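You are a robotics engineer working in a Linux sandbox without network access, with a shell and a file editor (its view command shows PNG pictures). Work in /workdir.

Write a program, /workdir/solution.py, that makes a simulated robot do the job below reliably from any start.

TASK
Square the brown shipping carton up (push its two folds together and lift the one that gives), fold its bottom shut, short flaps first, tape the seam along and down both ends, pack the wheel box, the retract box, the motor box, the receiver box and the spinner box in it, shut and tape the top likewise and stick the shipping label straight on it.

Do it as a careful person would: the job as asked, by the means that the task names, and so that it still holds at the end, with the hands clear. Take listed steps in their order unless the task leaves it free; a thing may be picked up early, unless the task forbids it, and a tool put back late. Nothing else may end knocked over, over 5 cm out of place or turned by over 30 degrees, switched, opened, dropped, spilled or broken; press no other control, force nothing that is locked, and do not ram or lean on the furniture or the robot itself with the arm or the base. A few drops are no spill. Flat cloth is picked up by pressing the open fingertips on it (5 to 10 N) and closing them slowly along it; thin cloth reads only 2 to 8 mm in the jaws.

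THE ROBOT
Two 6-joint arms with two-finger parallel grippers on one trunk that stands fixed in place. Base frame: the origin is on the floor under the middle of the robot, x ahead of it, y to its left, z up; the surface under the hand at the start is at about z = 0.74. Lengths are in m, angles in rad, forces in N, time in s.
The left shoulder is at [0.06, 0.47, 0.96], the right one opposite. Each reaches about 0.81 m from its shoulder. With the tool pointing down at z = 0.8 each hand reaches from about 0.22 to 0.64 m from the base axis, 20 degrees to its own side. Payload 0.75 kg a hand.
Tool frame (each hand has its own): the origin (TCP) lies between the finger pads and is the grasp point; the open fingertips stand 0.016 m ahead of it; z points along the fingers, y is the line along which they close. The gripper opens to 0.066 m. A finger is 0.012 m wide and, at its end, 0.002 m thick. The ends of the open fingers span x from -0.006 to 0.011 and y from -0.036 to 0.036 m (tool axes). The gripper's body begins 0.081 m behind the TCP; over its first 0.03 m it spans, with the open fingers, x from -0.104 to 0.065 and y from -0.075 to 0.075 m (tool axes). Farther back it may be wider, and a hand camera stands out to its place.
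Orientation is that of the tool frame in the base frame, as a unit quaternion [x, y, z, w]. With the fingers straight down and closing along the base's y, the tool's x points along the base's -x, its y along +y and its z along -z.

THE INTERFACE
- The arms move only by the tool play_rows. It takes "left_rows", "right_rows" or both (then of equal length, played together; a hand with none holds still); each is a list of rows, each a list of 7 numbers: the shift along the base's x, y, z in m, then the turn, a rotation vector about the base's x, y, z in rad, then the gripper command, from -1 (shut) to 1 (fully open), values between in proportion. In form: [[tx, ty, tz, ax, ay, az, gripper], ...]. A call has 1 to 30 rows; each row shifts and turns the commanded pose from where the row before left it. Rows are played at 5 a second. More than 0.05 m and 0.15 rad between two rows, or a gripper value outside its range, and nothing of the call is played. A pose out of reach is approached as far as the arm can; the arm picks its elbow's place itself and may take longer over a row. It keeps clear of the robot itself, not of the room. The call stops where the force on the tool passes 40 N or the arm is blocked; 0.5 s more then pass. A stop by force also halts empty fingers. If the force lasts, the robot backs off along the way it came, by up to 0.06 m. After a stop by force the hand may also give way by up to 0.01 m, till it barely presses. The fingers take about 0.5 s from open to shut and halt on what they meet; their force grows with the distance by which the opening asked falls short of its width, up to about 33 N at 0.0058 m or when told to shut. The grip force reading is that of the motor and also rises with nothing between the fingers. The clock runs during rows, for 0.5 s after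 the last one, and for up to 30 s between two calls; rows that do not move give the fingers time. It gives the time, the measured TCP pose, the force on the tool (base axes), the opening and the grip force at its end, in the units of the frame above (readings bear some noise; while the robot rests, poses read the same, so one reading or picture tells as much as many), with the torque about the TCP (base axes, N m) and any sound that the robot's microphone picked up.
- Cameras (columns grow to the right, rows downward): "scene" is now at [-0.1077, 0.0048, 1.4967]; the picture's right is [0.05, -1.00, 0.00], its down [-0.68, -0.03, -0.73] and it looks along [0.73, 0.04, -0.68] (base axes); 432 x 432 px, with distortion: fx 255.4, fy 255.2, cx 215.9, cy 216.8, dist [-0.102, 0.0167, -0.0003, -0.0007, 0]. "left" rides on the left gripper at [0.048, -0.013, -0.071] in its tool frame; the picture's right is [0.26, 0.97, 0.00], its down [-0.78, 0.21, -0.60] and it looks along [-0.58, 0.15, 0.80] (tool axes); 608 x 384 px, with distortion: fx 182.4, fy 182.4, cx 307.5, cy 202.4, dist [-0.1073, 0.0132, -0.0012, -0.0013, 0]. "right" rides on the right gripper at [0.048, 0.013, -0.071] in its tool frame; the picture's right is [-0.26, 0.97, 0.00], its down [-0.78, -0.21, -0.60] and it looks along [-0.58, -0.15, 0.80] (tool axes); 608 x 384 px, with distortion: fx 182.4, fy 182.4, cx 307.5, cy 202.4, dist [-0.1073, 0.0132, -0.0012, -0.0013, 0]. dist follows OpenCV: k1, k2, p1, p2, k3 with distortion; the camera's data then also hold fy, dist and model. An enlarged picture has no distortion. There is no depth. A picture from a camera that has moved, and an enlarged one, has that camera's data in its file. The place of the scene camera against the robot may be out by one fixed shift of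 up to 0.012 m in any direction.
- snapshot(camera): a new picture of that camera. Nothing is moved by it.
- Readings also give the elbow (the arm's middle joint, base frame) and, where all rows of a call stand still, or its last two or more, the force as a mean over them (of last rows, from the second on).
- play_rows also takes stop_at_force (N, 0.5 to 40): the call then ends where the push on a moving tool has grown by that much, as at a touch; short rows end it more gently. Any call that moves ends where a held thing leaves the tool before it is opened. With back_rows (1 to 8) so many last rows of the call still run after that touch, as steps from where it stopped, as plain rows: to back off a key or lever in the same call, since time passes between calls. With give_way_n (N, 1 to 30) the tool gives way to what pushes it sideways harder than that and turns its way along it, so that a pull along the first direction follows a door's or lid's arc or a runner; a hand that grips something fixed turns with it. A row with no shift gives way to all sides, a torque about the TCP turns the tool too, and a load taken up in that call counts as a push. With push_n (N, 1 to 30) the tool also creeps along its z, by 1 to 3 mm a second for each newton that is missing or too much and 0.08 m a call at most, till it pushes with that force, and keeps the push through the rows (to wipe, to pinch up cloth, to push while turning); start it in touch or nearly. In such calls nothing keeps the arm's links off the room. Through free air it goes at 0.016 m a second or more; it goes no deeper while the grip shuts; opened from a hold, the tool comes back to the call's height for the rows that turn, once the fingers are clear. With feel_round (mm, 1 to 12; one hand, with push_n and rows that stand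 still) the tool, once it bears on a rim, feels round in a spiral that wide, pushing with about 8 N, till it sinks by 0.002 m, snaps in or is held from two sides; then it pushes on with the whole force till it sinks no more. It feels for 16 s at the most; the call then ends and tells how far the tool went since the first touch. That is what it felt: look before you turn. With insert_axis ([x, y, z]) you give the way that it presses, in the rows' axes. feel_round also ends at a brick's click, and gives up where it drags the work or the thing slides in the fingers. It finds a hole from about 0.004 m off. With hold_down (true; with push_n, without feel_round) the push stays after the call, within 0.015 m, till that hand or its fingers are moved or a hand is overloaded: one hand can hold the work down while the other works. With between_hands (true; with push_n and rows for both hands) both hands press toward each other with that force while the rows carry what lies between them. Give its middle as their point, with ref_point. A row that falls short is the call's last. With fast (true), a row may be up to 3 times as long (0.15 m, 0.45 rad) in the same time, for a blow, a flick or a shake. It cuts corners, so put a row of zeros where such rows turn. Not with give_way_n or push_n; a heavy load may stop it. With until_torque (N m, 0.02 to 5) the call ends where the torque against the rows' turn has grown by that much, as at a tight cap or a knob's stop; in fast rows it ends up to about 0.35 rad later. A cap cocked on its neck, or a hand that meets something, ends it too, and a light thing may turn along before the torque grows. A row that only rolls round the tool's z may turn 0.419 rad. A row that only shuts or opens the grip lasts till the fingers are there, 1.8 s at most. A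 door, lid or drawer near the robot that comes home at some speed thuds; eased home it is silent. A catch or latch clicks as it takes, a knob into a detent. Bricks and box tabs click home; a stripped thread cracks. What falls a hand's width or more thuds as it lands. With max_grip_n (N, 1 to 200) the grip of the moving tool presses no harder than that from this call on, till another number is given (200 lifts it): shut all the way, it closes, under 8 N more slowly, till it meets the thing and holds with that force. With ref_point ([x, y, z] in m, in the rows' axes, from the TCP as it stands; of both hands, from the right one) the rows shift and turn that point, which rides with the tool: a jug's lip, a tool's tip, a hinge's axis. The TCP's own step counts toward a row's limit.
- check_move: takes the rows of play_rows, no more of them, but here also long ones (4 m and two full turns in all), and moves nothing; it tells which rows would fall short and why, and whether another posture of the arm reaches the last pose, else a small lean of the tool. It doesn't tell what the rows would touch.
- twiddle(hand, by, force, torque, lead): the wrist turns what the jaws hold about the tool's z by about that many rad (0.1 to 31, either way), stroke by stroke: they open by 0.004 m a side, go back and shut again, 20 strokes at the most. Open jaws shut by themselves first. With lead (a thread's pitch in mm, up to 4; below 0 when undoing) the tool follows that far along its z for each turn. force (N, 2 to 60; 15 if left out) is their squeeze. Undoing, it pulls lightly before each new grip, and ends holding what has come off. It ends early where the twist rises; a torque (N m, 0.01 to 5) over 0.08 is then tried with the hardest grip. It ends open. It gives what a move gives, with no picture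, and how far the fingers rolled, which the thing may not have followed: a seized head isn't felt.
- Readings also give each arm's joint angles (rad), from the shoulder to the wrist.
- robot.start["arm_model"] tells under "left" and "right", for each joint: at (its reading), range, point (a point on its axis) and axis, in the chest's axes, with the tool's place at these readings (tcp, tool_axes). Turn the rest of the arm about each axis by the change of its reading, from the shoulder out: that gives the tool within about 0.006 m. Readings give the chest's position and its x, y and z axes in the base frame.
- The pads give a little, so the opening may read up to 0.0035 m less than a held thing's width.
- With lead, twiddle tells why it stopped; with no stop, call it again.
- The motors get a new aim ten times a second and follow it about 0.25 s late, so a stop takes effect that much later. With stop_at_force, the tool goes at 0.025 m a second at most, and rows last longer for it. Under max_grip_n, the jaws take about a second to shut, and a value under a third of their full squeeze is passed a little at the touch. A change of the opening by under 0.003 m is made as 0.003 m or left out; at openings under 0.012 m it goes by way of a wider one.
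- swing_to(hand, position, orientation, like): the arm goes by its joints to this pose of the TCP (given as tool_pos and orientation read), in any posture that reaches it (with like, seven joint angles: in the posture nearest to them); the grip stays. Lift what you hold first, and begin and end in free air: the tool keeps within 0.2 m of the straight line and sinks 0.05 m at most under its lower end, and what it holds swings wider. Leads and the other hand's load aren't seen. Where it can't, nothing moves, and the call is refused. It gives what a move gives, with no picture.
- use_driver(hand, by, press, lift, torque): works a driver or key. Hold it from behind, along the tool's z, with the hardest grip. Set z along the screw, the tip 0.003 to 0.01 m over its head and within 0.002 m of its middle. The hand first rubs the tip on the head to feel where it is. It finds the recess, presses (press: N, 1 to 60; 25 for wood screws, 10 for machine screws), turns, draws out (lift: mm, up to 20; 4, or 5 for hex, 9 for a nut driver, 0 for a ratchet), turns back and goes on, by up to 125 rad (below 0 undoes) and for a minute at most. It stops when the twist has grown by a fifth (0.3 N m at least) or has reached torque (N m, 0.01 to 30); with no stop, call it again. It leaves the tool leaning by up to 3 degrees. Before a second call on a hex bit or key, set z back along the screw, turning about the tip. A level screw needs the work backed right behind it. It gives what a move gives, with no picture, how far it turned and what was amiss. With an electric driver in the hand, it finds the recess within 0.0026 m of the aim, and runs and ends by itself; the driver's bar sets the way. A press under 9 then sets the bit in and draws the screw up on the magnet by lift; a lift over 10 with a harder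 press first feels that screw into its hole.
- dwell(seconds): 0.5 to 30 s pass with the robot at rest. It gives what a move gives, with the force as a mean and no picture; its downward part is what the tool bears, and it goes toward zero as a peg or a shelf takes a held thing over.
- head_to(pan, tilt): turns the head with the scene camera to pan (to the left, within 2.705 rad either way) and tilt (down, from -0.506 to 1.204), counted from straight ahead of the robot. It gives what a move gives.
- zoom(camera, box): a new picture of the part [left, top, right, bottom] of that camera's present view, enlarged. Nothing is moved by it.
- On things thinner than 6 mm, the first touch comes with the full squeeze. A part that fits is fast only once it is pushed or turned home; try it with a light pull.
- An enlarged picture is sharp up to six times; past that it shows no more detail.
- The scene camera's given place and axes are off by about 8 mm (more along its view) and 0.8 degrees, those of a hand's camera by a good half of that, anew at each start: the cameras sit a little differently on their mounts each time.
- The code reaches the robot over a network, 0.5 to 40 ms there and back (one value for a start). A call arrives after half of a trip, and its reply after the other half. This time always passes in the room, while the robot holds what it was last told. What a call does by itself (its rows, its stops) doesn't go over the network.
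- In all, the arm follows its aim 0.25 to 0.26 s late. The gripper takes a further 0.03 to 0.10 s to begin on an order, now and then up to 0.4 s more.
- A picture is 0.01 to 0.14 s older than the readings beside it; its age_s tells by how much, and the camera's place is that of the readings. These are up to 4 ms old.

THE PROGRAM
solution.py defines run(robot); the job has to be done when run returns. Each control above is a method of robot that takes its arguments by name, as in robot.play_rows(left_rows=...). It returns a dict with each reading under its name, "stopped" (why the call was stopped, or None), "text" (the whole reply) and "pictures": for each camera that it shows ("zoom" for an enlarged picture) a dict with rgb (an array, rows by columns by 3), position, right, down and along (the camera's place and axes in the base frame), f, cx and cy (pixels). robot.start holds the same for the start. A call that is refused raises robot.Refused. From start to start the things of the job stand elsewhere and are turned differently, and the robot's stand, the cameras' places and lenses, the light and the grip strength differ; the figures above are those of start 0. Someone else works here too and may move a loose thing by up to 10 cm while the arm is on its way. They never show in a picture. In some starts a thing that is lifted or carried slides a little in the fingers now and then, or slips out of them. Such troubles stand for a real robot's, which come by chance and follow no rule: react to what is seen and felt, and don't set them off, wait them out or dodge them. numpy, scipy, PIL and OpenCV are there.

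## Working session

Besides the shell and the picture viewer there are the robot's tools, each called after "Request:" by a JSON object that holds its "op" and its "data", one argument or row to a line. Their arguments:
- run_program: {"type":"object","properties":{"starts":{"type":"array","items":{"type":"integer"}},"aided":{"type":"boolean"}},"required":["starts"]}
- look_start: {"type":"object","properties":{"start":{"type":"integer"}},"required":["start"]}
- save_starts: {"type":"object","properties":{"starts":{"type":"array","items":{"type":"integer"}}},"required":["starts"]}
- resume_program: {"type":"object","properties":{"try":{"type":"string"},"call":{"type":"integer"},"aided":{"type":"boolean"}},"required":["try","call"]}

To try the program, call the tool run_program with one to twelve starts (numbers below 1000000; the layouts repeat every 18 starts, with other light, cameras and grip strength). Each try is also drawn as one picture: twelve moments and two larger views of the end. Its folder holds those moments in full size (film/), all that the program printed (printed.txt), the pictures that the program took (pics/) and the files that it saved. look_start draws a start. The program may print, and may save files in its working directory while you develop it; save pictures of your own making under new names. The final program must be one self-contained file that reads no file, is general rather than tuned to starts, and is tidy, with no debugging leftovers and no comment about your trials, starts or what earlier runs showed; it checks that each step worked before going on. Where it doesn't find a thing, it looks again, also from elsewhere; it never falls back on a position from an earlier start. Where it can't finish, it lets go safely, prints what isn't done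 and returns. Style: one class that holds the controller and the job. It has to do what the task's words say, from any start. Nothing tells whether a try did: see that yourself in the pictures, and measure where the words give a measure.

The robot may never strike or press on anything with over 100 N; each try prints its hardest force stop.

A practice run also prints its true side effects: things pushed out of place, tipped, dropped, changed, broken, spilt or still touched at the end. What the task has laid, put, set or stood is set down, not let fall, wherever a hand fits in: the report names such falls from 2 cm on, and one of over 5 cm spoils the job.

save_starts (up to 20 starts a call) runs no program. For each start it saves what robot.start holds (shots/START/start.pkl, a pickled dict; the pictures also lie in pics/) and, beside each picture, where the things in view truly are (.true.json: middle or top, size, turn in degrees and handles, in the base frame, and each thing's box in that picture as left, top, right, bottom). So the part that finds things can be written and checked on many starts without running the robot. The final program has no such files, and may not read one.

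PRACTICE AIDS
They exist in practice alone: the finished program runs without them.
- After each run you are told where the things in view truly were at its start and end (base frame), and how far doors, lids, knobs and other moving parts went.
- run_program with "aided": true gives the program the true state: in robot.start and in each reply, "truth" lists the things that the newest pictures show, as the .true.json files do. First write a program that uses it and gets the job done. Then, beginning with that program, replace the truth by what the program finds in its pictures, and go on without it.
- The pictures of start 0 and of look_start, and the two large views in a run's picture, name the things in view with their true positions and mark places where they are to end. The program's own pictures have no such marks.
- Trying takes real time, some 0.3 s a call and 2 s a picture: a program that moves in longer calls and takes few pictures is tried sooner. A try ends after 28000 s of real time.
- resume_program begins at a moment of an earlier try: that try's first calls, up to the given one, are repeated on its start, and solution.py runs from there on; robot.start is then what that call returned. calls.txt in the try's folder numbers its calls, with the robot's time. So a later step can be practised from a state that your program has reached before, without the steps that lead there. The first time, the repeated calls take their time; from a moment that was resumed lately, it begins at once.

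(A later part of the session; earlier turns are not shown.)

View /workdir/view/starts0.png

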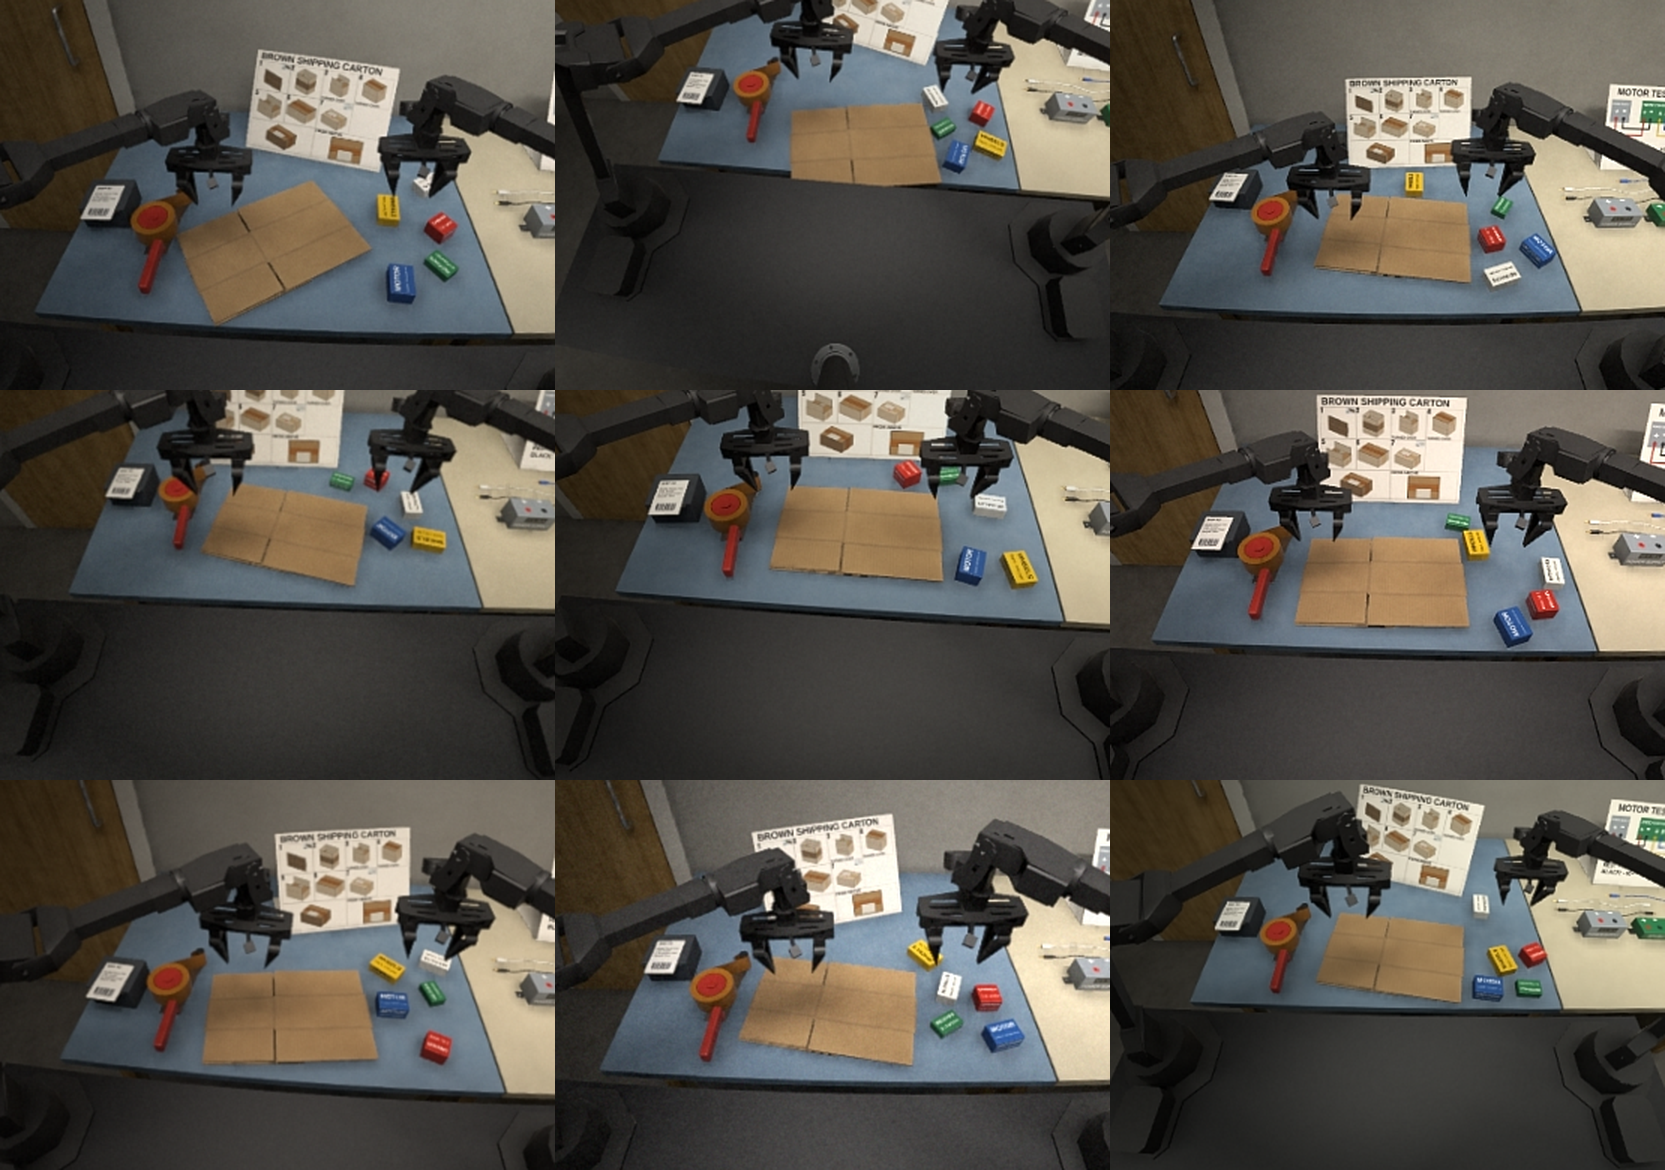

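View /workdir/view/starts1.png

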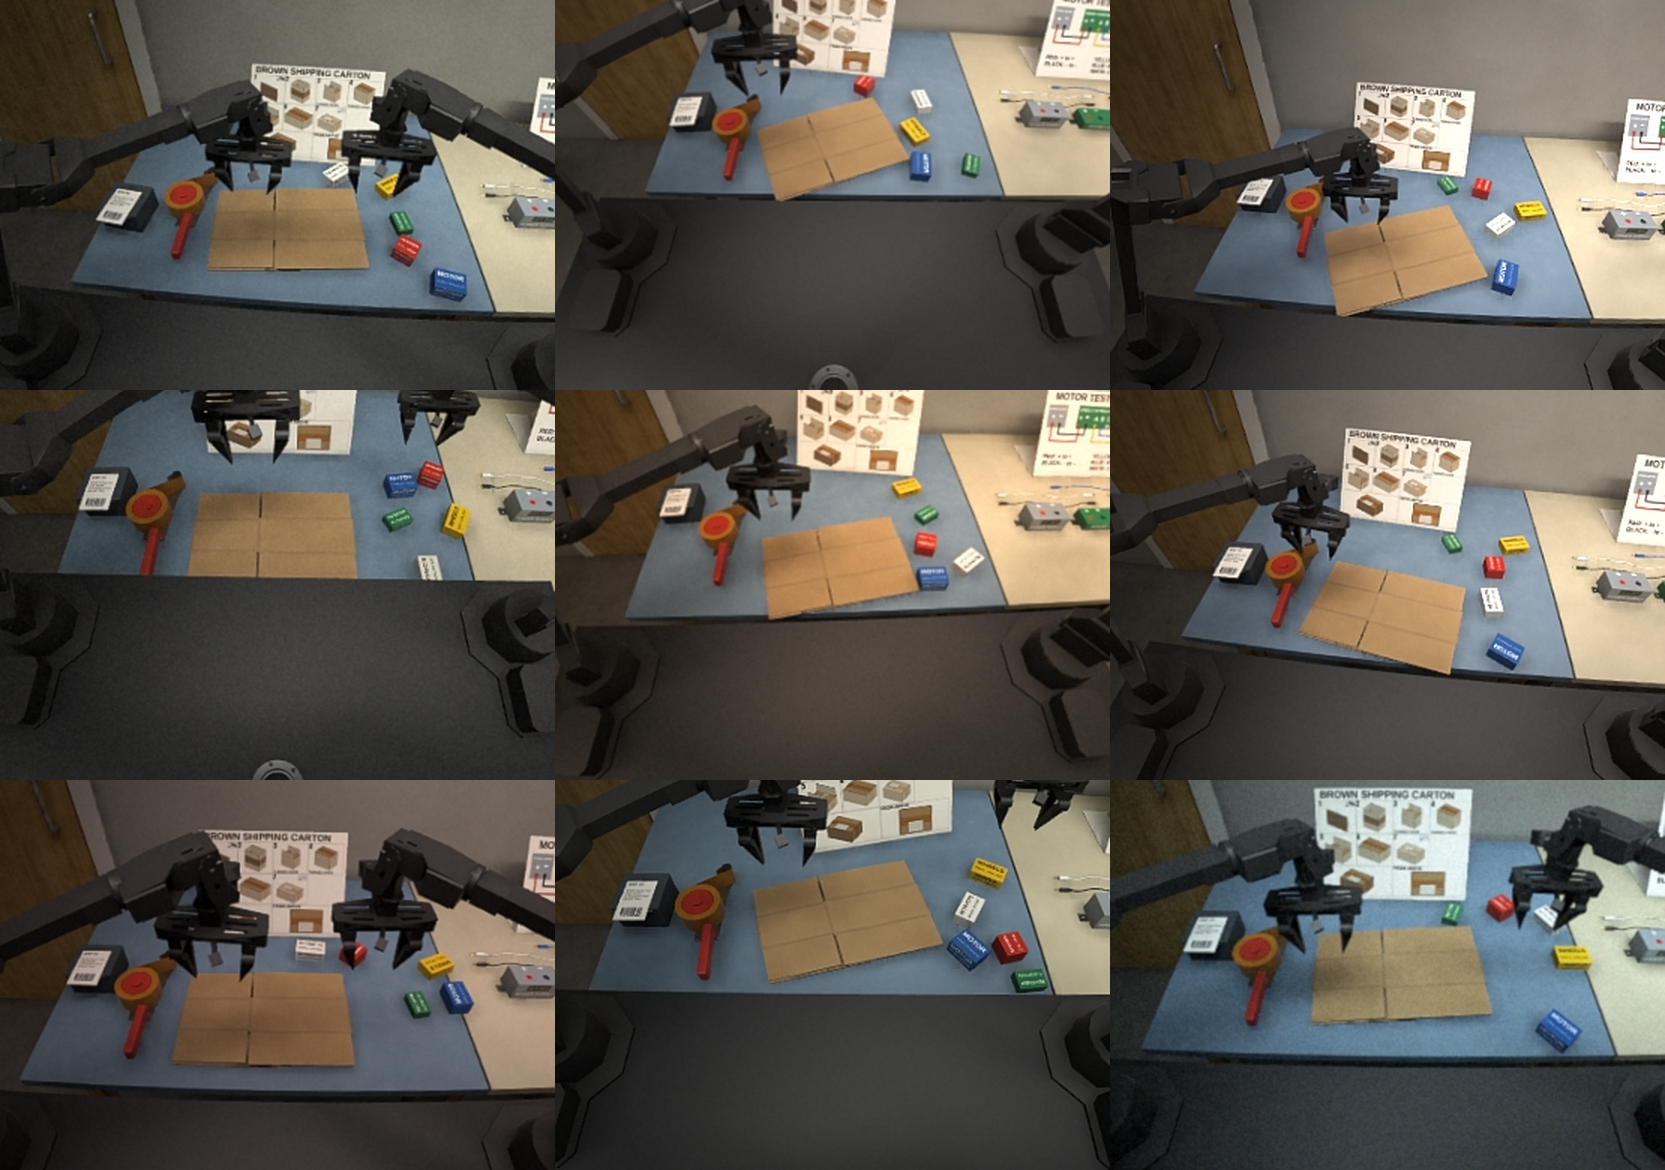

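```bash
cd /workdir; python3 -c "
import json,pickle
for i in range(18):
    d=json.load(open(f'shots/{i}/pics/000_scene.true.json'))
    s=pickle.load(open(f'shots/{i}/start.pkl','rb'))
    T={t['name']:t for t in d['things']}
    print('---',i, 'cam',s['pictures']['scene']['position'], s['head pan, tilt'], 'f',s['pictures']['scene']['f'], s['pictures']['left']['f'], 'chest',s['chest position'], 'sh', s['arm_model']['left']['point'][1])
    for n in ['brown shipping carton inside','red tape gun','shipping label','brown shipping carton left wall','brown shipping carton back wall']:
        if n in T:
            t=T[n]; print('  ',n[-12:],{k:v for k,v in t.items() if k not in('name','box','moves','shut_open','tilt')})
    print('   ',[(n[:4],T[n]['centre'],T[n]['size'],T[n]['yaw']) for n in T if n.endswith('box')])
"
```

```text
--- 0 cam [-0.1077  0.0048  1.4967] [0.049, 0.749] f 255.4 182.4 chest [0.0, 0.0, 0.9599] sh [0.06, 0.47, 0.0]
   arton inside {'top': [0.382, 0.096, 0.828], 'size': [0.228, 0.158], 'yaw': -59.0}
   red tape gun {'centre': [0.454, 0.33, 0.769], 'size': [0.307, 0.125, 0.058], 'yaw': 0.0, 'foot_top_z': [0.74, 0.798], 'handles': [[0.36, 0.313, 0.769]]}
   ipping label {'centre': [0.515, 0.472, 0.815], 'size': [0.076, 0.114, 0.0], 'yaw': -88.0, 'foot_top_z': [0.814, 0.816]}
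   on left wall {'centre': [0.402, 0.149, 0.749], 'axis': [-0.86, -0.51, 0.0], 'pivot': [0.446, 0.076, 0.75], 'now': 2.0}
   on back wall {'centre': [0.507, -0.027, 0.752], 'axis': [-0.86, -0.51, 0.0], 'pivot': [0.569, -0.13, 0.75], 'now': 178.0}
    [('whee', [0.574, -0.255, 0.755], [0.085, 0.054, 0.03], 174.0), ('retr', [0.674, -0.387, 0.756], [0.08, 0.048, 0.032], 120.0), ('moto', [0.35, -0.248, 0.76], [0.075, 0.054, 0.04], -6.0), ('rece', [0.406, -0.356, 0.752], [0.066, 0.044, 0.024], 38.0), ('spin', [0.512, -0.379, 0.761], [0.056, 0.054, 0.042], -54.0)]
--- 1 cam [-0.1334  0.0067  1.4666] [0.091, 1.093] f 199.7 182.4 chest [-0.0001, -0.0001, 0.96] sh [0.06, 0.47, 0.0]
   arton inside {'top': [0.287, 0.048, 0.828], 'size': [0.228, 0.158], 'yaw': -81.0}
   red tape gun {'centre': [0.467, 0.309, 0.769], 'size': [0.307, 0.125, 0.058], 'yaw': 3.0, 'foot_top_z': [0.74, 0.798], 'handles': [[0.375, 0.288, 0.769]]}
   ipping label {'centre': [0.458, 0.476, 0.815], 'size': [0.076, 0.114, 0.0], 'yaw': -93.0, 'foot_top_z': [0.814, 0.816]}
   on left wall {'centre': [0.326, 0.09, 0.749], 'axis': [-0.99, -0.15, 0.0], 'pivot': [0.338, 0.006, 0.75], 'now': 2.0}
   on back wall {'centre': [0.356, -0.113, 0.752], 'axis': [-0.99, -0.15, 0.0], 'pivot': [0.375, -0.232, 0.75], 'now': 178.0}
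    [('whee', [0.37, -0.4, 0.755], [0.085, 0.054, 0.03], -113.0), ('retr', [0.528, -0.247, 0.756], [0.08, 0.048, 0.032], 24.0), ('moto', [0.321, -0.295, 0.76], [0.075, 0.054, 0.04], 160.0), ('rece', [0.419, -0.266, 0.752], [0.066, 0.044, 0.024], 126.0), ('spin', [0.481, -0.39, 0.761], [0.056, 0.054, 0.042], -28.0)]
--- 2 cam [-1.0710e-01  3.0000e-04  1.4975e+00] [0.002, 0.742] f 221.1 182.4 chest [-0.0001, 0.0, 0.9601] sh [0.06, 0.47, 0.0]
   arton inside {'top': [0.445, 0.059, 0.828], 'size': [0.228, 0.158], 'yaw': -97.0}
   red tape gun {'centre': [0.482, 0.319, 0.769], 'size': [0.307, 0.125, 0.058], 'yaw': 2.0, 'foot_top_z': [0.74, 0.798], 'handles': [[0.389, 0.299, 0.769]]}
   ipping label {'centre': [0.592, 0.473, 0.815], 'size': [0.076, 0.114, 0.0], 'yaw': -93.0, 'foot_top_z': [0.814, 0.816]}
   on left wall {'centre': [0.493, 0.089, 0.749], 'axis': [-0.99, 0.12, 0.0], 'pivot': [0.483, 0.004, 0.75], 'now': 2.0}
   on back wall {'centre': [0.469, -0.115, 0.752], 'axis': [-0.99, 0.12, 0.0], 'pivot': [0.455, -0.234, 0.75], 'now': 178.0}
    [('whee', [0.671, -0.089, 0.755], [0.085, 0.054, 0.03], -4.0), ('retr', [0.334, -0.293, 0.756], [0.08, 0.048, 0.032], 108.0), ('moto', [0.41, -0.412, 0.76], [0.075, 0.054, 0.04], -150.0), ('rece', [0.575, -0.354, 0.752], [0.066, 0.044, 0.024], -37.0), ('spin', [0.447, -0.291, 0.761], [0.056, 0.054, 0.042], -167.0)]
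--- 3 cam [-0.1237  0.0036  1.4754] [0.044, 0.981] f 228.2 182.4 chest [-0.0, -0.0, 0.9602] sh [0.06, 0.47, 0.0]
   arton inside {'top': [0.442, 0.102, 0.828], 'size': [0.228, 0.158], 'yaw': -103.0}
   red tape gun {'centre': [0.53, 0.314, 0.769], 'size': [0.307, 0.125, 0.058], 'yaw': 2.0, 'foot_top_z': [0.74, 0.798], 'handles': [[0.437, 0.293, 0.769]]}
   ipping label {'centre': [0.563, 0.472, 0.815], 'size': [0.076, 0.114, 0.0], 'yaw': -92.0, 'foot_top_z': [0.814, 0.816]}
   on left wall {'centre': [0.493, 0.126, 0.749], 'axis': [-0.97, 0.22, 0.0], 'pivot': [0.474, 0.044, 0.75], 'now': 2.0}
   on back wall {'centre': [0.447, -0.073, 0.752], 'axis': [-0.97, 0.22, 0.0], 'pivot': [0.42, -0.19, 0.75], 'now': 178.0}
    [('whee', [0.436, -0.371, 0.755], [0.085, 0.054, 0.03], 79.0), ('retr', [0.56, -0.344, 0.756], [0.08, 0.048, 0.032], -180.0), ('moto', [0.45, -0.261, 0.76], [0.075, 0.054, 0.04], 44.0), ('rece', [0.652, -0.152, 0.752], [0.066, 0.044, 0.024], -111.0), ('spin', [0.663, -0.257, 0.761], [0.056, 0.054, 0.042], -126.0)]
--- 4 cam [-0.1252  0.0066  1.4743] [0.082, 0.997] f 249.9 182.4 chest [0.0, -0.0, 0.9598] sh [0.06, 0.47, 0.0]
   arton inside {'top': [0.422, 0.08, 0.828], 'size': [0.228, 0.158], 'yaw': -91.0}
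   red tape gun {'centre': [0.446, 0.317, 0.769], 'size': [0.307, 0.125, 0.058], 'yaw': 5.0, 'foot_top_z': [0.74, 0.798], 'handles': [[0.354, 0.291, 0.769]]}
   ipping label {'centre': [0.48, 0.471, 0.815], 'size': [0.076, 0.114, 0.0], 'yaw': -86.0, 'foot_top_z': [0.814, 0.816]}
   on left wall {'centre': [0.468, 0.114, 0.749], 'axis': [-1.0, 0.03, 0.0], 'pivot': [0.465, 0.029, 0.75], 'now': 2.0}
   on back wall {'centre': [0.462, -0.091, 0.752], 'axis': [-1.0, 0.03, 0.0], 'pivot': [0.459, -0.211, 0.75], 'now': 178.0}
    [('whee', [0.366, -0.387, 0.755], [0.085, 0.054, 0.03], -169.0), ('retr', [0.563, -0.346, 0.756], [0.08, 0.048, 0.032], 84.0), ('moto', [0.365, -0.271, 0.76], [0.075, 0.054, 0.04], -16.0), ('rece', [0.669, -0.248, 0.752], [0.066, 0.044, 0.024], 104.0), ('spin', [0.658, -0.131, 0.761], [0.056, 0.054, 0.042], -149.0)]
--- 5 cam [-1.1730e-01  1.3000e-03  1.4827e+00] [0.014, 0.897] f 244.8 182.4 chest [0.0, 0.0, 0.9602] sh [0.06, 0.47, 0.0]
   arton inside {'top': [0.39, 0.105, 0.828], 'size': [0.228, 0.158], 'yaw': -90.0}
   red tape gun {'centre': [0.454, 0.33, 0.769], 'size': [0.307, 0.125, 0.058], 'yaw': 0.0, 'foot_top_z': [0.74, 0.798], 'handles': [[0.36, 0.313, 0.769]]}
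   ipping label {'centre': [0.52, 0.465, 0.815], 'size': [0.076, 0.114, 0.0], 'yaw': -90.0, 'foot_top_z': [0.814, 0.816]}
   on left wall {'centre': [0.435, 0.14, 0.749], 'axis': [-1.0, 0.0, 0.0], 'pivot': [0.435, 0.055, 0.75], 'now': 2.0}
   on back wall {'centre': [0.435, -0.065, 0.752], 'axis': [-1.0, 0.0, 0.0], 'pivot': [0.435, -0.185, 0.75], 'now': 178.0}
    [('whee', [0.549, -0.226, 0.755], [0.085, 0.054, 0.03], 5.0), ('retr', [0.455, -0.412, 0.756], [0.08, 0.048, 0.032], -5.0), ('moto', [0.296, -0.28, 0.76], [0.075, 0.054, 0.04], 18.0), ('rece', [0.636, -0.187, 0.752], [0.066, 0.044, 0.024], 76.0), ('spin', [0.356, -0.363, 0.761], [0.056, 0.054, 0.042], -173.0)]
--- 6 cam [-0.1123  0.0076  1.4899] [0.08, 0.819] f 239.2 182.4 chest [-0.0, 0.0001, 0.9599] sh [0.06, 0.47, 0.0]
   arton inside {'top': [0.369, 0.106, 0.828], 'size': [0.228, 0.158], 'yaw': -84.0}
   red tape gun {'centre': [0.433, 0.332, 0.769], 'size': [0.307, 0.125, 0.058], 'yaw': 0.0, 'foot_top_z': [0.74, 0.798], 'handles': [[0.34, 0.315, 0.769]]}
   ipping label {'centre': [0.43, 0.477, 0.815], 'size': [0.076, 0.114, 0.0], 'yaw': -94.0, 'foot_top_z': [0.814, 0.816]}
   on left wall {'centre': [0.41, 0.146, 0.749], 'axis': [-0.99, -0.1, 0.0], 'pivot': [0.419, 0.062, 0.75], 'now': 2.0}
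   on back wall {'centre': [0.431, -0.058, 0.752], 'axis': [-0.99, -0.1, 0.0], 'pivot': [0.444, -0.177, 0.75], 'now': 178.0}
    [('whee', [0.589, -0.242, 0.755], [0.085, 0.054, 0.03], -129.0), ('retr', [0.623, -0.387, 0.756], [0.08, 0.048, 0.032], 65.0), ('moto', [0.46, -0.237, 0.76], [0.075, 0.054, 0.04], -91.0), ('rece', [0.512, -0.357, 0.752], [0.066, 0.044, 0.024], 18.0), ('spin', [0.34, -0.327, 0.761], [0.056, 0.054, 0.042], 68.0)]
--- 7 cam [-0.1115  0.002   1.4905] [0.021, 0.812] f 241.7 182.4 chest [-0.0001, -0.0001, 0.9601] sh [0.06, 0.47, 0.0]
   arton inside {'top': [0.412, 0.118, 0.828], 'size': [0.228, 0.158], 'yaw': -99.0}
   red tape gun {'centre': [0.425, 0.32, 0.769], 'size': [0.307, 0.125, 0.058], 'yaw': 0.0, 'foot_top_z': [0.74, 0.798], 'handles': [[0.332, 0.304, 0.769]]}
   ipping label {'centre': [0.536, 0.469, 0.815], 'size': [0.076, 0.114, 0.0], 'yaw': -88.0, 'foot_top_z': [0.814, 0.816]}
   on left wall {'centre': [0.461, 0.146, 0.749], 'axis': [-0.99, 0.15, 0.0], 'pivot': [0.448, 0.062, 0.75], 'now': 2.0}
   on back wall {'centre': [0.43, -0.057, 0.752], 'axis': [-0.99, 0.15, 0.0], 'pivot': [0.412, -0.176, 0.75], 'now': 178.0}
    [('whee', [0.61, -0.226, 0.755], [0.085, 0.054, 0.03], 37.0), ('retr', [0.491, -0.27, 0.756], [0.08, 0.048, 0.032], -21.0), ('moto', [0.35, -0.372, 0.76], [0.075, 0.054, 0.04], -75.0), ('rece', [0.386, -0.247, 0.752], [0.066, 0.044, 0.024], -58.0), ('spin', [0.459, -0.361, 0.761], [0.056, 0.054, 0.042], -88.0)]
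--- 8 cam [-1.2110e-01  8.0000e-04  1.4782e+00] [0.009, 0.948] f 205.7 182.4 chest [0.0002, 0.0001, 0.9599] sh [0.06, 0.47, 0.0]
   arton inside {'top': [0.389, 0.078, 0.828], 'size': [0.228, 0.158], 'yaw': -99.0}
   ipping label {'centre': [0.503, 0.481, 0.815], 'size': [0.076, 0.114, 0.0], 'yaw': -91.0, 'foot_top_z': [0.814, 0.816]}
   on left wall {'centre': [0.439, 0.106, 0.749], 'axis': [-0.99, 0.15, 0.0], 'pivot': [0.426, 0.022, 0.75], 'now': 2.0}
   on back wall {'centre': [0.408, -0.096, 0.752], 'axis': [-0.99, 0.15, 0.0], 'pivot': [0.39, -0.215, 0.75], 'now': 178.0}
    [('whee', [0.393, -0.329, 0.755], [0.085, 0.054, 0.03], 15.0), ('retr', [0.613, -0.299, 0.756], [0.08, 0.048, 0.032], 174.0), ('moto', [0.297, -0.268, 0.76], [0.075, 0.054, 0.04], -97.0), ('rece', [0.302, -0.389, 0.752], [0.066, 0.044, 0.024], 87.0), ('spin', [0.411, -0.425, 0.761], [0.056, 0.054, 0.042], 113.0)]
--- 9 cam [-0.1096  0.0063  1.4939] [0.065, 0.778] f 229.1 182.4 chest [-0.0, 0.0002, 0.96] sh [0.06, 0.47, 0.0]
   arton inside {'top': [0.411, 0.108, 0.828], 'size': [0.228, 0.158], 'yaw': -86.0}
   red tape gun {'centre': [0.478, 0.315, 0.769], 'size': [0.307, 0.125, 0.058], 'yaw': 0.0, 'foot_top_z': [0.74, 0.798], 'handles': [[0.384, 0.299, 0.769]]}
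   ipping label {'centre': [0.439, 0.478, 0.815], 'size': [0.076, 0.114, 0.0], 'yaw': -97.0, 'foot_top_z': [0.814, 0.816]}
   on left wall {'centre': [0.453, 0.147, 0.749], 'axis': [-1.0, -0.07, 0.0], 'pivot': [0.459, 0.062, 0.75], 'now': 2.0}
   on back wall {'centre': [0.468, -0.058, 0.752], 'axis': [-1.0, -0.07, 0.0], 'pivot': [0.477, -0.177, 0.75], 'now': 178.0}
    [('whee', [0.627, -0.282, 0.755], [0.085, 0.054, 0.03], -55.0), ('retr', [0.666, -0.116, 0.756], [0.08, 0.048, 0.032], -48.0), ('moto', [0.301, -0.37, 0.76], [0.075, 0.054, 0.04], -104.0), ('rece', [0.489, -0.289, 0.752], [0.066, 0.044, 0.024], 13.0), ('spin', [0.393, -0.283, 0.761], [0.056, 0.054, 0.042], -124.0)]
--- 10 cam [-1.2680e-01  2.0000e-04  1.4722e+00] [0.002, 1.019] f 196.4 182.4 chest [0.0, -0.0, 0.96] sh [0.06, 0.47, 0.0]
   arton inside {'top': [0.345, 0.084, 0.828], 'size': [0.228, 0.158], 'yaw': -70.0}
   red tape gun {'centre': [0.43, 0.32, 0.769], 'size': [0.307, 0.125, 0.058], 'yaw': -1.0, 'foot_top_z': [0.74, 0.798], 'handles': [[0.336, 0.304, 0.769]]}
   ipping label {'centre': [0.492, 0.468, 0.815], 'size': [0.076, 0.114, 0.0], 'yaw': -87.0, 'foot_top_z': [0.814, 0.816]}
   on left wall {'centre': [0.374, 0.133, 0.749], 'axis': [-0.94, -0.35, 0.0], 'pivot': [0.404, 0.053, 0.75], 'now': 2.0}
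   on back wall {'centre': [0.446, -0.059, 0.752], 'axis': [-0.94, -0.35, 0.0], 'pivot': [0.488, -0.172, 0.75], 'now': 178.0}
    [('whee', [0.459, -0.241, 0.755], [0.085, 0.054, 0.03], -152.0), ('retr', [0.593, -0.281, 0.756], [0.08, 0.048, 0.032], 11.0), ('moto', [0.327, -0.24, 0.76], [0.075, 0.054, 0.04], 173.0), ('rece', [0.338, -0.396, 0.752], [0.066, 0.044, 0.024], -19.0), ('spin', [0.662, -0.094, 0.761], [0.056, 0.054, 0.042], -34.0)]
--- 11 cam [-0.107   0.0083  1.4985] [0.082, 0.731] f 215.5 182.4 chest [0.0, 0.0, 0.96] sh [0.06, 0.47, 0.0]
   arton inside {'top': [0.339, 0.076, 0.828], 'size': [0.228, 0.158], 'yaw': -71.0}
   ipping label {'centre': [0.564, 0.481, 0.815], 'size': [0.076, 0.114, 0.0], 'yaw': -92.0, 'foot_top_z': [0.814, 0.816]}
   on left wall {'centre': [0.369, 0.124, 0.749], 'axis': [-0.94, -0.33, 0.0], 'pivot': [0.398, 0.044, 0.75], 'now': 2.0}
   on back wall {'centre': [0.438, -0.069, 0.752], 'axis': [-0.94, -0.33, 0.0], 'pivot': [0.478, -0.182, 0.75], 'now': 178.0}
    [('whee', [0.591, -0.394, 0.755], [0.085, 0.054, 0.03], -79.0), ('retr', [0.521, -0.284, 0.756], [0.08, 0.048, 0.032], 130.0), ('moto', [0.343, -0.268, 0.76], [0.075, 0.054, 0.04], -19.0), ('rece', [0.699, -0.137, 0.752], [0.066, 0.044, 0.024], -152.0), ('spin', [0.681, -0.251, 0.761], [0.056, 0.054, 0.042], 161.0)]
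--- 12 cam [-0.1334  0.0022  1.4663] [0.03, 1.098] f 228.5 182.4 chest [0.0001, 0.0, 0.96] sh [0.06, 0.47, 0.0]
   arton inside {'top': [0.29, 0.105, 0.828], 'size': [0.228, 0.158], 'yaw': -90.0}
   ipping label {'centre': [0.42, 0.465, 0.815], 'size': [0.076, 0.114, 0.0], 'yaw': -90.0, 'foot_top_z': [0.814, 0.816]}
   on left wall {'centre': [0.335, 0.14, 0.749], 'axis': [-1.0, 0.0, 0.0], 'pivot': [0.335, 0.055, 0.75], 'now': 2.0}
   on back wall {'centre': [0.335, -0.065, 0.752], 'axis': [-1.0, 0.0, 0.0], 'pivot': [0.335, -0.185, 0.75], 'now': 178.0}
    [('whee', [0.387, -0.462, 0.755], [0.085, 0.054, 0.03], -27.0), ('retr', [0.231, -0.355, 0.756], [0.08, 0.048, 0.032], 2.0), ('moto', [0.498, -0.326, 0.76], [0.075, 0.054, 0.04], -81.0), ('rece', [0.389, -0.304, 0.752], [0.066, 0.044, 0.024], -64.0), ('spin', [0.539, -0.421, 0.761], [0.056, 0.054, 0.042], -114.0)]
--- 13 cam [-0.1229 -0.0031  1.4762] [-0.037, 0.972] f 210.8 182.4 chest [-0.0001, -0.0001, 0.9601] sh [0.06, 0.47, 0.0]
   arton inside {'top': [0.34, 0.057, 0.828], 'size': [0.228, 0.158], 'yaw': -81.0}
   red tape gun {'centre': [0.479, 0.321, 0.769], 'size': [0.307, 0.125, 0.058], 'yaw': 1.0, 'foot_top_z': [0.74, 0.798], 'handles': [[0.386, 0.303, 0.769]]}
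   ipping label {'centre': [0.603, 0.473, 0.815], 'size': [0.076, 0.114, 0.0], 'yaw': -88.0, 'foot_top_z': [0.814, 0.816]}
   on left wall {'centre': [0.378, 0.098, 0.749], 'axis': [-0.99, -0.16, 0.0], 'pivot': [0.392, 0.015, 0.75], 'now': 2.0}
   on back wall {'centre': [0.411, -0.104, 0.752], 'axis': [-0.99, -0.16, 0.0], 'pivot': [0.43, -0.222, 0.75], 'now': 178.0}
    [('whee', [0.692, -0.271, 0.755], [0.085, 0.054, 0.03], -71.0), ('retr', [0.377, -0.396, 0.756], [0.08, 0.048, 0.032], 126.0), ('moto', [0.325, -0.28, 0.76], [0.075, 0.054, 0.04], -90.0), ('rece', [0.568, -0.316, 0.752], [0.066, 0.044, 0.024], 123.0), ('spin', [0.442, -0.284, 0.761], [0.056, 0.054, 0.042], 74.0)]
--- 14 cam [-0.1141  0.0095  1.4874] [0.101, 0.845] f 214.1 182.4 chest [-0.0001, 0.0001, 0.9599] sh [0.06, 0.47, 0.0]
   arton inside {'top': [0.364, 0.153, 0.828], 'size': [0.228, 0.158], 'yaw': -100.0}
   red tape gun {'centre': [0.449, 0.364, 0.769], 'size': [0.307, 0.125, 0.058], 'yaw': 2.0, 'foot_top_z': [0.74, 0.798], 'handles': [[0.356, 0.344, 0.769]]}
   ipping label {'centre': [0.461, 0.518, 0.815], 'size': [0.076, 0.114, 0.0], 'yaw': -89.0, 'foot_top_z': [0.814, 0.816]}
   on left wall {'centre': [0.414, 0.18, 0.749], 'axis': [-0.98, 0.18, 0.0], 'pivot': [0.399, 0.096, 0.75], 'now': 2.0}
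   on back wall {'centre': [0.377, -0.022, 0.752], 'axis': [-0.98, 0.18, 0.0], 'pivot': [0.356, -0.14, 0.75], 'now': 178.0}
    [('whee', [0.687, -0.331, 0.755], [0.085, 0.054, 0.03], -75.0), ('retr', [0.446, -0.229, 0.756], [0.08, 0.048, 0.032], 6.0), ('moto', [0.293, -0.252, 0.76], [0.075, 0.054, 0.04], 60.0), ('rece', [0.674, -0.125, 0.752], [0.066, 0.044, 0.024], -156.0), ('spin', [0.575, -0.251, 0.761], [0.056, 0.054, 0.042], 3.0)]
--- 15 cam [-1.0950e-01  5.0000e-04  1.4936e+00] [0.005, 0.78] f 252.3 182.4 chest [0.0, 0.0, 0.9598] sh [0.06, 0.47, 0.0]
   arton inside {'top': [0.39, 0.105, 0.828], 'size': [0.228, 0.158], 'yaw': -90.0}
   red tape gun {'centre': [0.453, 0.331, 0.769], 'size': [0.307, 0.125, 0.058], 'yaw': 0.0, 'foot_top_z': [0.74, 0.798], 'handles': [[0.36, 0.313, 0.769]]}
   ipping label {'centre': [0.52, 0.465, 0.815], 'size': [0.076, 0.114, 0.0], 'yaw': -90.0, 'foot_top_z': [0.814, 0.816]}
   on left wall {'centre': [0.435, 0.14, 0.749], 'axis': [-1.0, 0.0, 0.0], 'pivot': [0.435, 0.055, 0.75], 'now': 2.0}
   on back wall {'centre': [0.435, -0.065, 0.752], 'axis': [-1.0, 0.0, 0.0], 'pivot': [0.435, -0.185, 0.75], 'now': 178.0}
    [('whee', [0.603, -0.449, 0.755], [0.085, 0.054, 0.03], 115.0), ('retr', [0.655, -0.1, 0.756], [0.08, 0.048, 0.032], -97.0), ('moto', [0.487, -0.468, 0.76], [0.075, 0.054, 0.04], 5.0), ('rece', [0.469, -0.363, 0.752], [0.066, 0.044, 0.024], 10.0), ('spin', [0.64, -0.219, 0.761], [0.056, 0.054, 0.042], 136.0)]
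--- 16 cam [-0.1278  0.002   1.4714] [0.024, 1.031] f 255.6 182.4 chest [-0.0001, 0.0, 0.96] sh [0.06, 0.47, 0.0]
   arton inside {'top': [0.361, 0.058, 0.828], 'size': [0.228, 0.158], 'yaw': -76.0}
   red tape gun {'centre': [0.395, 0.316, 0.769], 'size': [0.307, 0.125, 0.058], 'yaw': 5.0, 'foot_top_z': [0.74, 0.798], 'handles': [[0.303, 0.291, 0.769]]}
   ipping label {'centre': [0.419, 0.468, 0.815], 'size': [0.076, 0.114, 0.0], 'yaw': -91.0, 'foot_top_z': [0.814, 0.816]}
   on left wall {'centre': [0.396, 0.103, 0.749], 'axis': [-0.97, -0.25, 0.0], 'pivot': [0.417, 0.021, 0.75], 'now': 2.0}
   on back wall {'centre': [0.447, -0.095, 0.752], 'axis': [-0.97, -0.25, 0.0], 'pivot': [0.477, -0.212, 0.75], 'now': 178.0}
    [('whee', [0.563, -0.391, 0.755], [0.085, 0.054, 0.03], -118.0), ('retr', [0.438, -0.317, 0.756], [0.08, 0.048, 0.032], -31.0), ('moto', [0.324, -0.295, 0.76], [0.075, 0.054, 0.04], -142.0), ('rece', [0.249, -0.422, 0.752], [0.066, 0.044, 0.024], 96.0), ('spin', [0.329, -0.392, 0.761], [0.056, 0.054, 0.042], 13.0)]
--- 17 cam [-1.1530e-01  6.0000e-04  1.4853e+00] [0.007, 0.869] f 259.4 182.4 chest [-0.0, -0.0001, 0.9601] sh [0.06, 0.47, 0.0]
   arton inside {'top': [0.415, 0.075, 0.828], 'size': [0.228, 0.158], 'yaw': -86.0}
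   red tape gun {'centre': [0.454, 0.33, 0.769], 'size': [0.307, 0.125, 0.058], 'yaw': 0.0, 'foot_top_z': [0.74, 0.798], 'handles': [[0.36, 0.313, 0.769]]}
   ipping label {'centre': [0.52, 0.465, 0.815], 'size': [0.076, 0.114, 0.0], 'yaw': -90.0, 'foot_top_z': [0.814, 0.816]}
   on left wall {'centre': [0.457, 0.113, 0.749], 'axis': [-1.0, -0.06, 0.0], 'pivot': [0.463, 0.028, 0.75], 'now': 2.0}
   on back wall {'centre': [0.471, -0.091, 0.752], 'axis': [-1.0, -0.06, 0.0], 'pivot': [0.478, -0.211, 0.75], 'now': 178.0}
    [('whee', [0.505, -0.445, 0.755], [0.085, 0.054, 0.03], -90.0), ('retr', [0.636, -0.419, 0.756], [0.08, 0.048, 0.032], -150.0), ('moto', [0.294, -0.353, 0.76], [0.075, 0.054, 0.04], -139.0), ('rece', [0.66, -0.156, 0.752], [0.066, 0.044, 0.024], -22.0), ('spin', [0.678, -0.291, 0.761], [0.056, 0.054, 0.042], 34.0)]
```

```bash
cd /workdir; cat > solution.py <<'EOF'
import numpy as np
from PIL import Image
def run(robot):
    def sv(r,n):
        for k,p in r['pictures'].items():
            Image.fromarray(p['rgb']).save(f'{n}_{k}.png')
            print(n,k,p['rgb'].shape,{a:b for a,b in p.items() if a!='rgb'})
    print([a for a in dir(robot) if not a.startswith('_')])
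    r=robot.zoom(camera='scene',box=[190,125,300,220]); sv(r,'sheet'); print(r['text'])
    r=robot.zoom(camera='scene',box=[195,130,250,185]); sv(r,'sheetA')
    r=robot.zoom(camera='scene',box=[240,135,300,190]); sv(r,'sheetB')
    r=robot.zoom(camera='scene',box=[195,160,290,220]); sv(r,'sheetC')
    r=robot.zoom(camera='scene',box=[75,205,175,305]); sv(r,'gun')
    r=robot.zoom(camera='left',box=[320,80,500,260]); sv(r,'gunL')
    r=robot.zoom(camera='right',box=[310,240,480,384]); sv(r,'sheetR')
    r=robot.play_rows(left_rows=[[0,0.02,0,0,0,0,1]]*5); print(r['text']); sv(r,'mv')
    print(r.keys())
    r=robot.check_move(left_rows=[[0.5,0.02,0,0,0,0,1]]); print(r)
EOF
```

```text
(no output)
```

Request:
{"op": "run_program", "data": {
  "starts": [0],
  "aided": true
}}

```text
start 0: the program ran to its end; ended at 2 s after 9 calls; force stops 0; side effects: none; picture: runs/002_start0/film.png
truly, at the start (base frame, m): wheel box middle [0.574, -0.255, 0.755], turned 174.0 degrees; brown shipping carton inside top [0.382, 0.096, 0.828], turned -59.0 degrees; retract box middle [0.674, -0.387, 0.756], turned 120.0 degrees; motor box middle [0.35, -0.248, 0.76], turned -6.0 degrees; receiver box middle [0.406, -0.356, 0.752], turned 38.0 degrees; spinner box middle [0.512, -0.379, 0.761], turned -54.0 degrees; shipping label middle [0.515, 0.472, 0.815], turned -88.0 degrees; brown shipping carton left wall middle [0.402, 0.149, 0.749], turned to 2.0 degrees (shut 90.0, open 0.0); brown shipping carton left bottom flap middle [0.325, 0.102, 0.749], turned to 0.0 degrees (shut 90.0, open 0.0); brown shipping carton left top flap middle [0.479, 0.195, 0.749], turned to 0.0 degrees (shut 90.0, open 0.0); brown shipping carton front bottom flap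 middle [0.339, 0.07, 0.742], turned to 0.0 degrees (shut 90.0, open 0.0); brown shipping carton front top flap middle [0.501, 0.167, 0.742], turned to 0.0 degrees (shut 90.0, open 0.0); red tape gun middle [0.454, 0.33, 0.769], turned 0.0 degrees; brown shipping carton back bottom flap middle [0.427, -0.076, 0.752], turned to 0.0 degrees (shut 90.0, open 0.0); brown shipping carton back wall middle [0.507, -0.027, 0.752], turned to 178.0 degrees (shut 90.0, open 0.0); brown shipping carton back top flap middle [0.588, 0.021, 0.752], turned to 0.0 degrees (shut 90.0, open 0.0)
truly, at the end (base frame, m): wheel box middle [0.574, -0.255, 0.755], turned 174.0 degrees; brown shipping carton inside top [0.382, 0.096, 0.828], turned -59.0 degrees; retract box middle [0.674, -0.387, 0.756], turned 120.0 degrees; motor box middle [0.35, -0.248, 0.76], turned -6.0 degrees; receiver box middle [0.406, -0.356, 0.752], turned 38.0 degrees; spinner box middle [0.512, -0.379, 0.761], turned -54.0 degrees; shipping label middle [0.515, 0.472, 0.815], turned -88.0 degrees; red tape gun middle [0.454, 0.33, 0.769], turned 0.0 degrees; brown shipping carton left wall middle [0.402, 0.149, 0.749], turned to 2.0 degrees (shut 90.0, open 0.0); brown shipping carton left top flap middle [0.479, 0.195, 0.749], turned to 0.0 degrees (shut 90.0, open 0.0); brown shipping carton front top flap middle [0.501, 0.167, 0.742], turned to 0.0 degrees (shut 90.0, open 0.0); brown shipping carton left bottom flap middle [0.325, 0.102, 0.749], turned to 0.0 degrees (shut 90.0, open 0.0); brown shipping carton front bottom flap middle [0.339, 0.07, 0.742], turned to 0.0 degrees (shut 90.0, open 0.0); brown shipping carton back bottom flap middle [0.427, -0.076, 0.752], turned to 0.0 degrees (shut 90.0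, open 0.0); label feeder middle [0.541, 0.473, 0.777], turned -88.0 degrees; brown shipping carton back wall middle [0.507, -0.027, 0.752], turned to 178.0 degrees (shut 90.0, open 0.0)
truly, parts that move: brown shipping carton left wall turns from 90 (shut) to 0 (open) degrees: 2 at the start, 2 to 2 on the way, 2 at the end; brown shipping carton left bottom flap turns from 90 (shut) to 0 (open) degrees: 0 at the start, 0 to 0 on the way, 0 at the end; brown shipping carton left top flap turns from 90 (shut) to 0 (open) degrees: 0 at the start, 0 to 0 on the way, 0 at the end; brown shipping carton front bottom flap turns from 90 (shut) to 0 (open) degrees: 0 at the start, 0 to 0 on the way, 0 at the end; brown shipping carton front top flap turns from 90 (shut) to 0 (open) degrees: 0 at the start, 0 to 0 on the way, 0 at the end; brown shipping carton back bottom flap turns from 90 (shut) to 0 (open) degrees: 0 at the start, 0 to 0 on the way, 0 at the end; brown shipping carton back wall turns from 90 (shut) to 0 (open) degrees: 178 at the start, 178 to 178 on the way, 178 at the end; brown shipping carton back top flap turns from 90 (shut) to 0 (open) degrees: 0 at the start, 0 to 0 on the way, 0 at the end
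z': [0.74, 0.772]}, {'name': 'motor box', 'centre': [0.35, -0.248, 0.76], 'size': [0.075, 0.054, 0.04], 'yaw': -6.0, 'tilt': 0, 'foot_top_z': [0.74, 0.78]}, {'name': 'receiver box', 'centre': [0.406, -0.356, 0.752], 'size': [0.066, 0.044, 0.024], 'yaw': 38.0, 'tilt': 0, 'foot_top_z': [0.74, 0.764]}, {'name': 'spinner box', 'centre': [0.512, -0.379, 0.761], 'size': [0.056, 0.054, 0.042], 'yaw': -54.0, 'tilt': 0, 'foot_top_z': [0.74, 0.782]}, {'name': 'shipping label', 'centre': [0.515, 0.472, 0.815], 'size': [0.076, 0.114, 0.0], 'yaw': -88.0, 'tilt': 0, 'foot_top_z': [0.814, 0.816]}, {'name': 'red tape gun', 'centre': [0.454, 0.33, 0.769], 'size': [0.307, 0.125, 0.058], 'yaw': 0.0, 'tilt': 0, 'foot_top_z': [0.74, 0.798], 'handles': [[0.36, 0.313, 0.769]]}, {'name': 'brown shipping carton left wall', 'centre': [0.402, 0.149, 0.749], 'moves': 'turns', 'axis': [-0.86, -0.51, 0.0], 'pivot': [0.446, 0.076, 0.75], 'now': 2.0, 'shut_open': [90.0, 0.0]}, {'name': 'brown shipping carton left top flap', 'centre': [0.479, 0.195, 0.749], 'handles': [[0.509, 0.212, 0.749]], 'moves': 'turns', 'axis': [-0.51, 0.86, -0.03], 'pivot': [0.442, 0.173, 0.749], 'now': 0.0, 'shut_open': [90.0, 0.0]}, {'name': 'brown shipping carton front top flap', 'centre': [0.501, 0.167, 0.742], 'handles': [[0.53, 0.184, 0.742]], 'moves': 'turns', 'axis': [0.51, -0.86, 0.0], 'pivot': [0.463, 0.144, 0.742], 'now': 0.0, 'shut_open': [90.0, 0.0]}, {'name': 'brown shipping carton left bottom flap', 'centre': [0.325, 0.102, 0.749], 'handles': [[0.309, 0.061, 0.75]], 'moves': 'turns', 'axis': [0.51, -0.86, 0.03], 'pivot': [0.362, 0.125, 0.749], 'now': 0.0, 'shut_open': [90.0, 0.0]}, {'name': 'brown shipping carton front bottom flap', 'centre': [0.339, 0.07, 0.742], 'handles': [[0.29, 0.086, 0.742]], 'moves': 'turns',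 'axis': [-0.51, 0.86, 0.0], 'pivot': [0.376, 0.092, 0.742], 'now': 0.0, 'shut_open': [90.0, 0.0]}, {'name': 'brown shipping carton back bottom flap', 'centre': [0.427, -0.076, 0.752], 'handles': [[0.417, -0.127, 0.752]], 'moves': 'turns', 'axis': [0.51, -0.86, 0.0], 'pivot': [0.464, -0.053, 0.752], 'now': 0.0, 'shut_open': [90.0, 0.0]}, {'name': 'label feeder', 'centre': [0.541, 0.473, 0.777], 'size': [0.12, 0.118, 0.075], 'yaw': -88.0, 'tilt': 0, 'foot_top_z': [0.74, 0.815]}, {'name': 'brown shipping carton back wall', 'centre': [0.507, -0.027, 0.752], 'moves': 'turns', 'axis': [-0.86, -0.51, 0.0], 'pivot': [0.569, -0.13, 0.75], 'now': 178.0, 'shut_open': [90.0, 0.0]}], 'pictures': {}}
```

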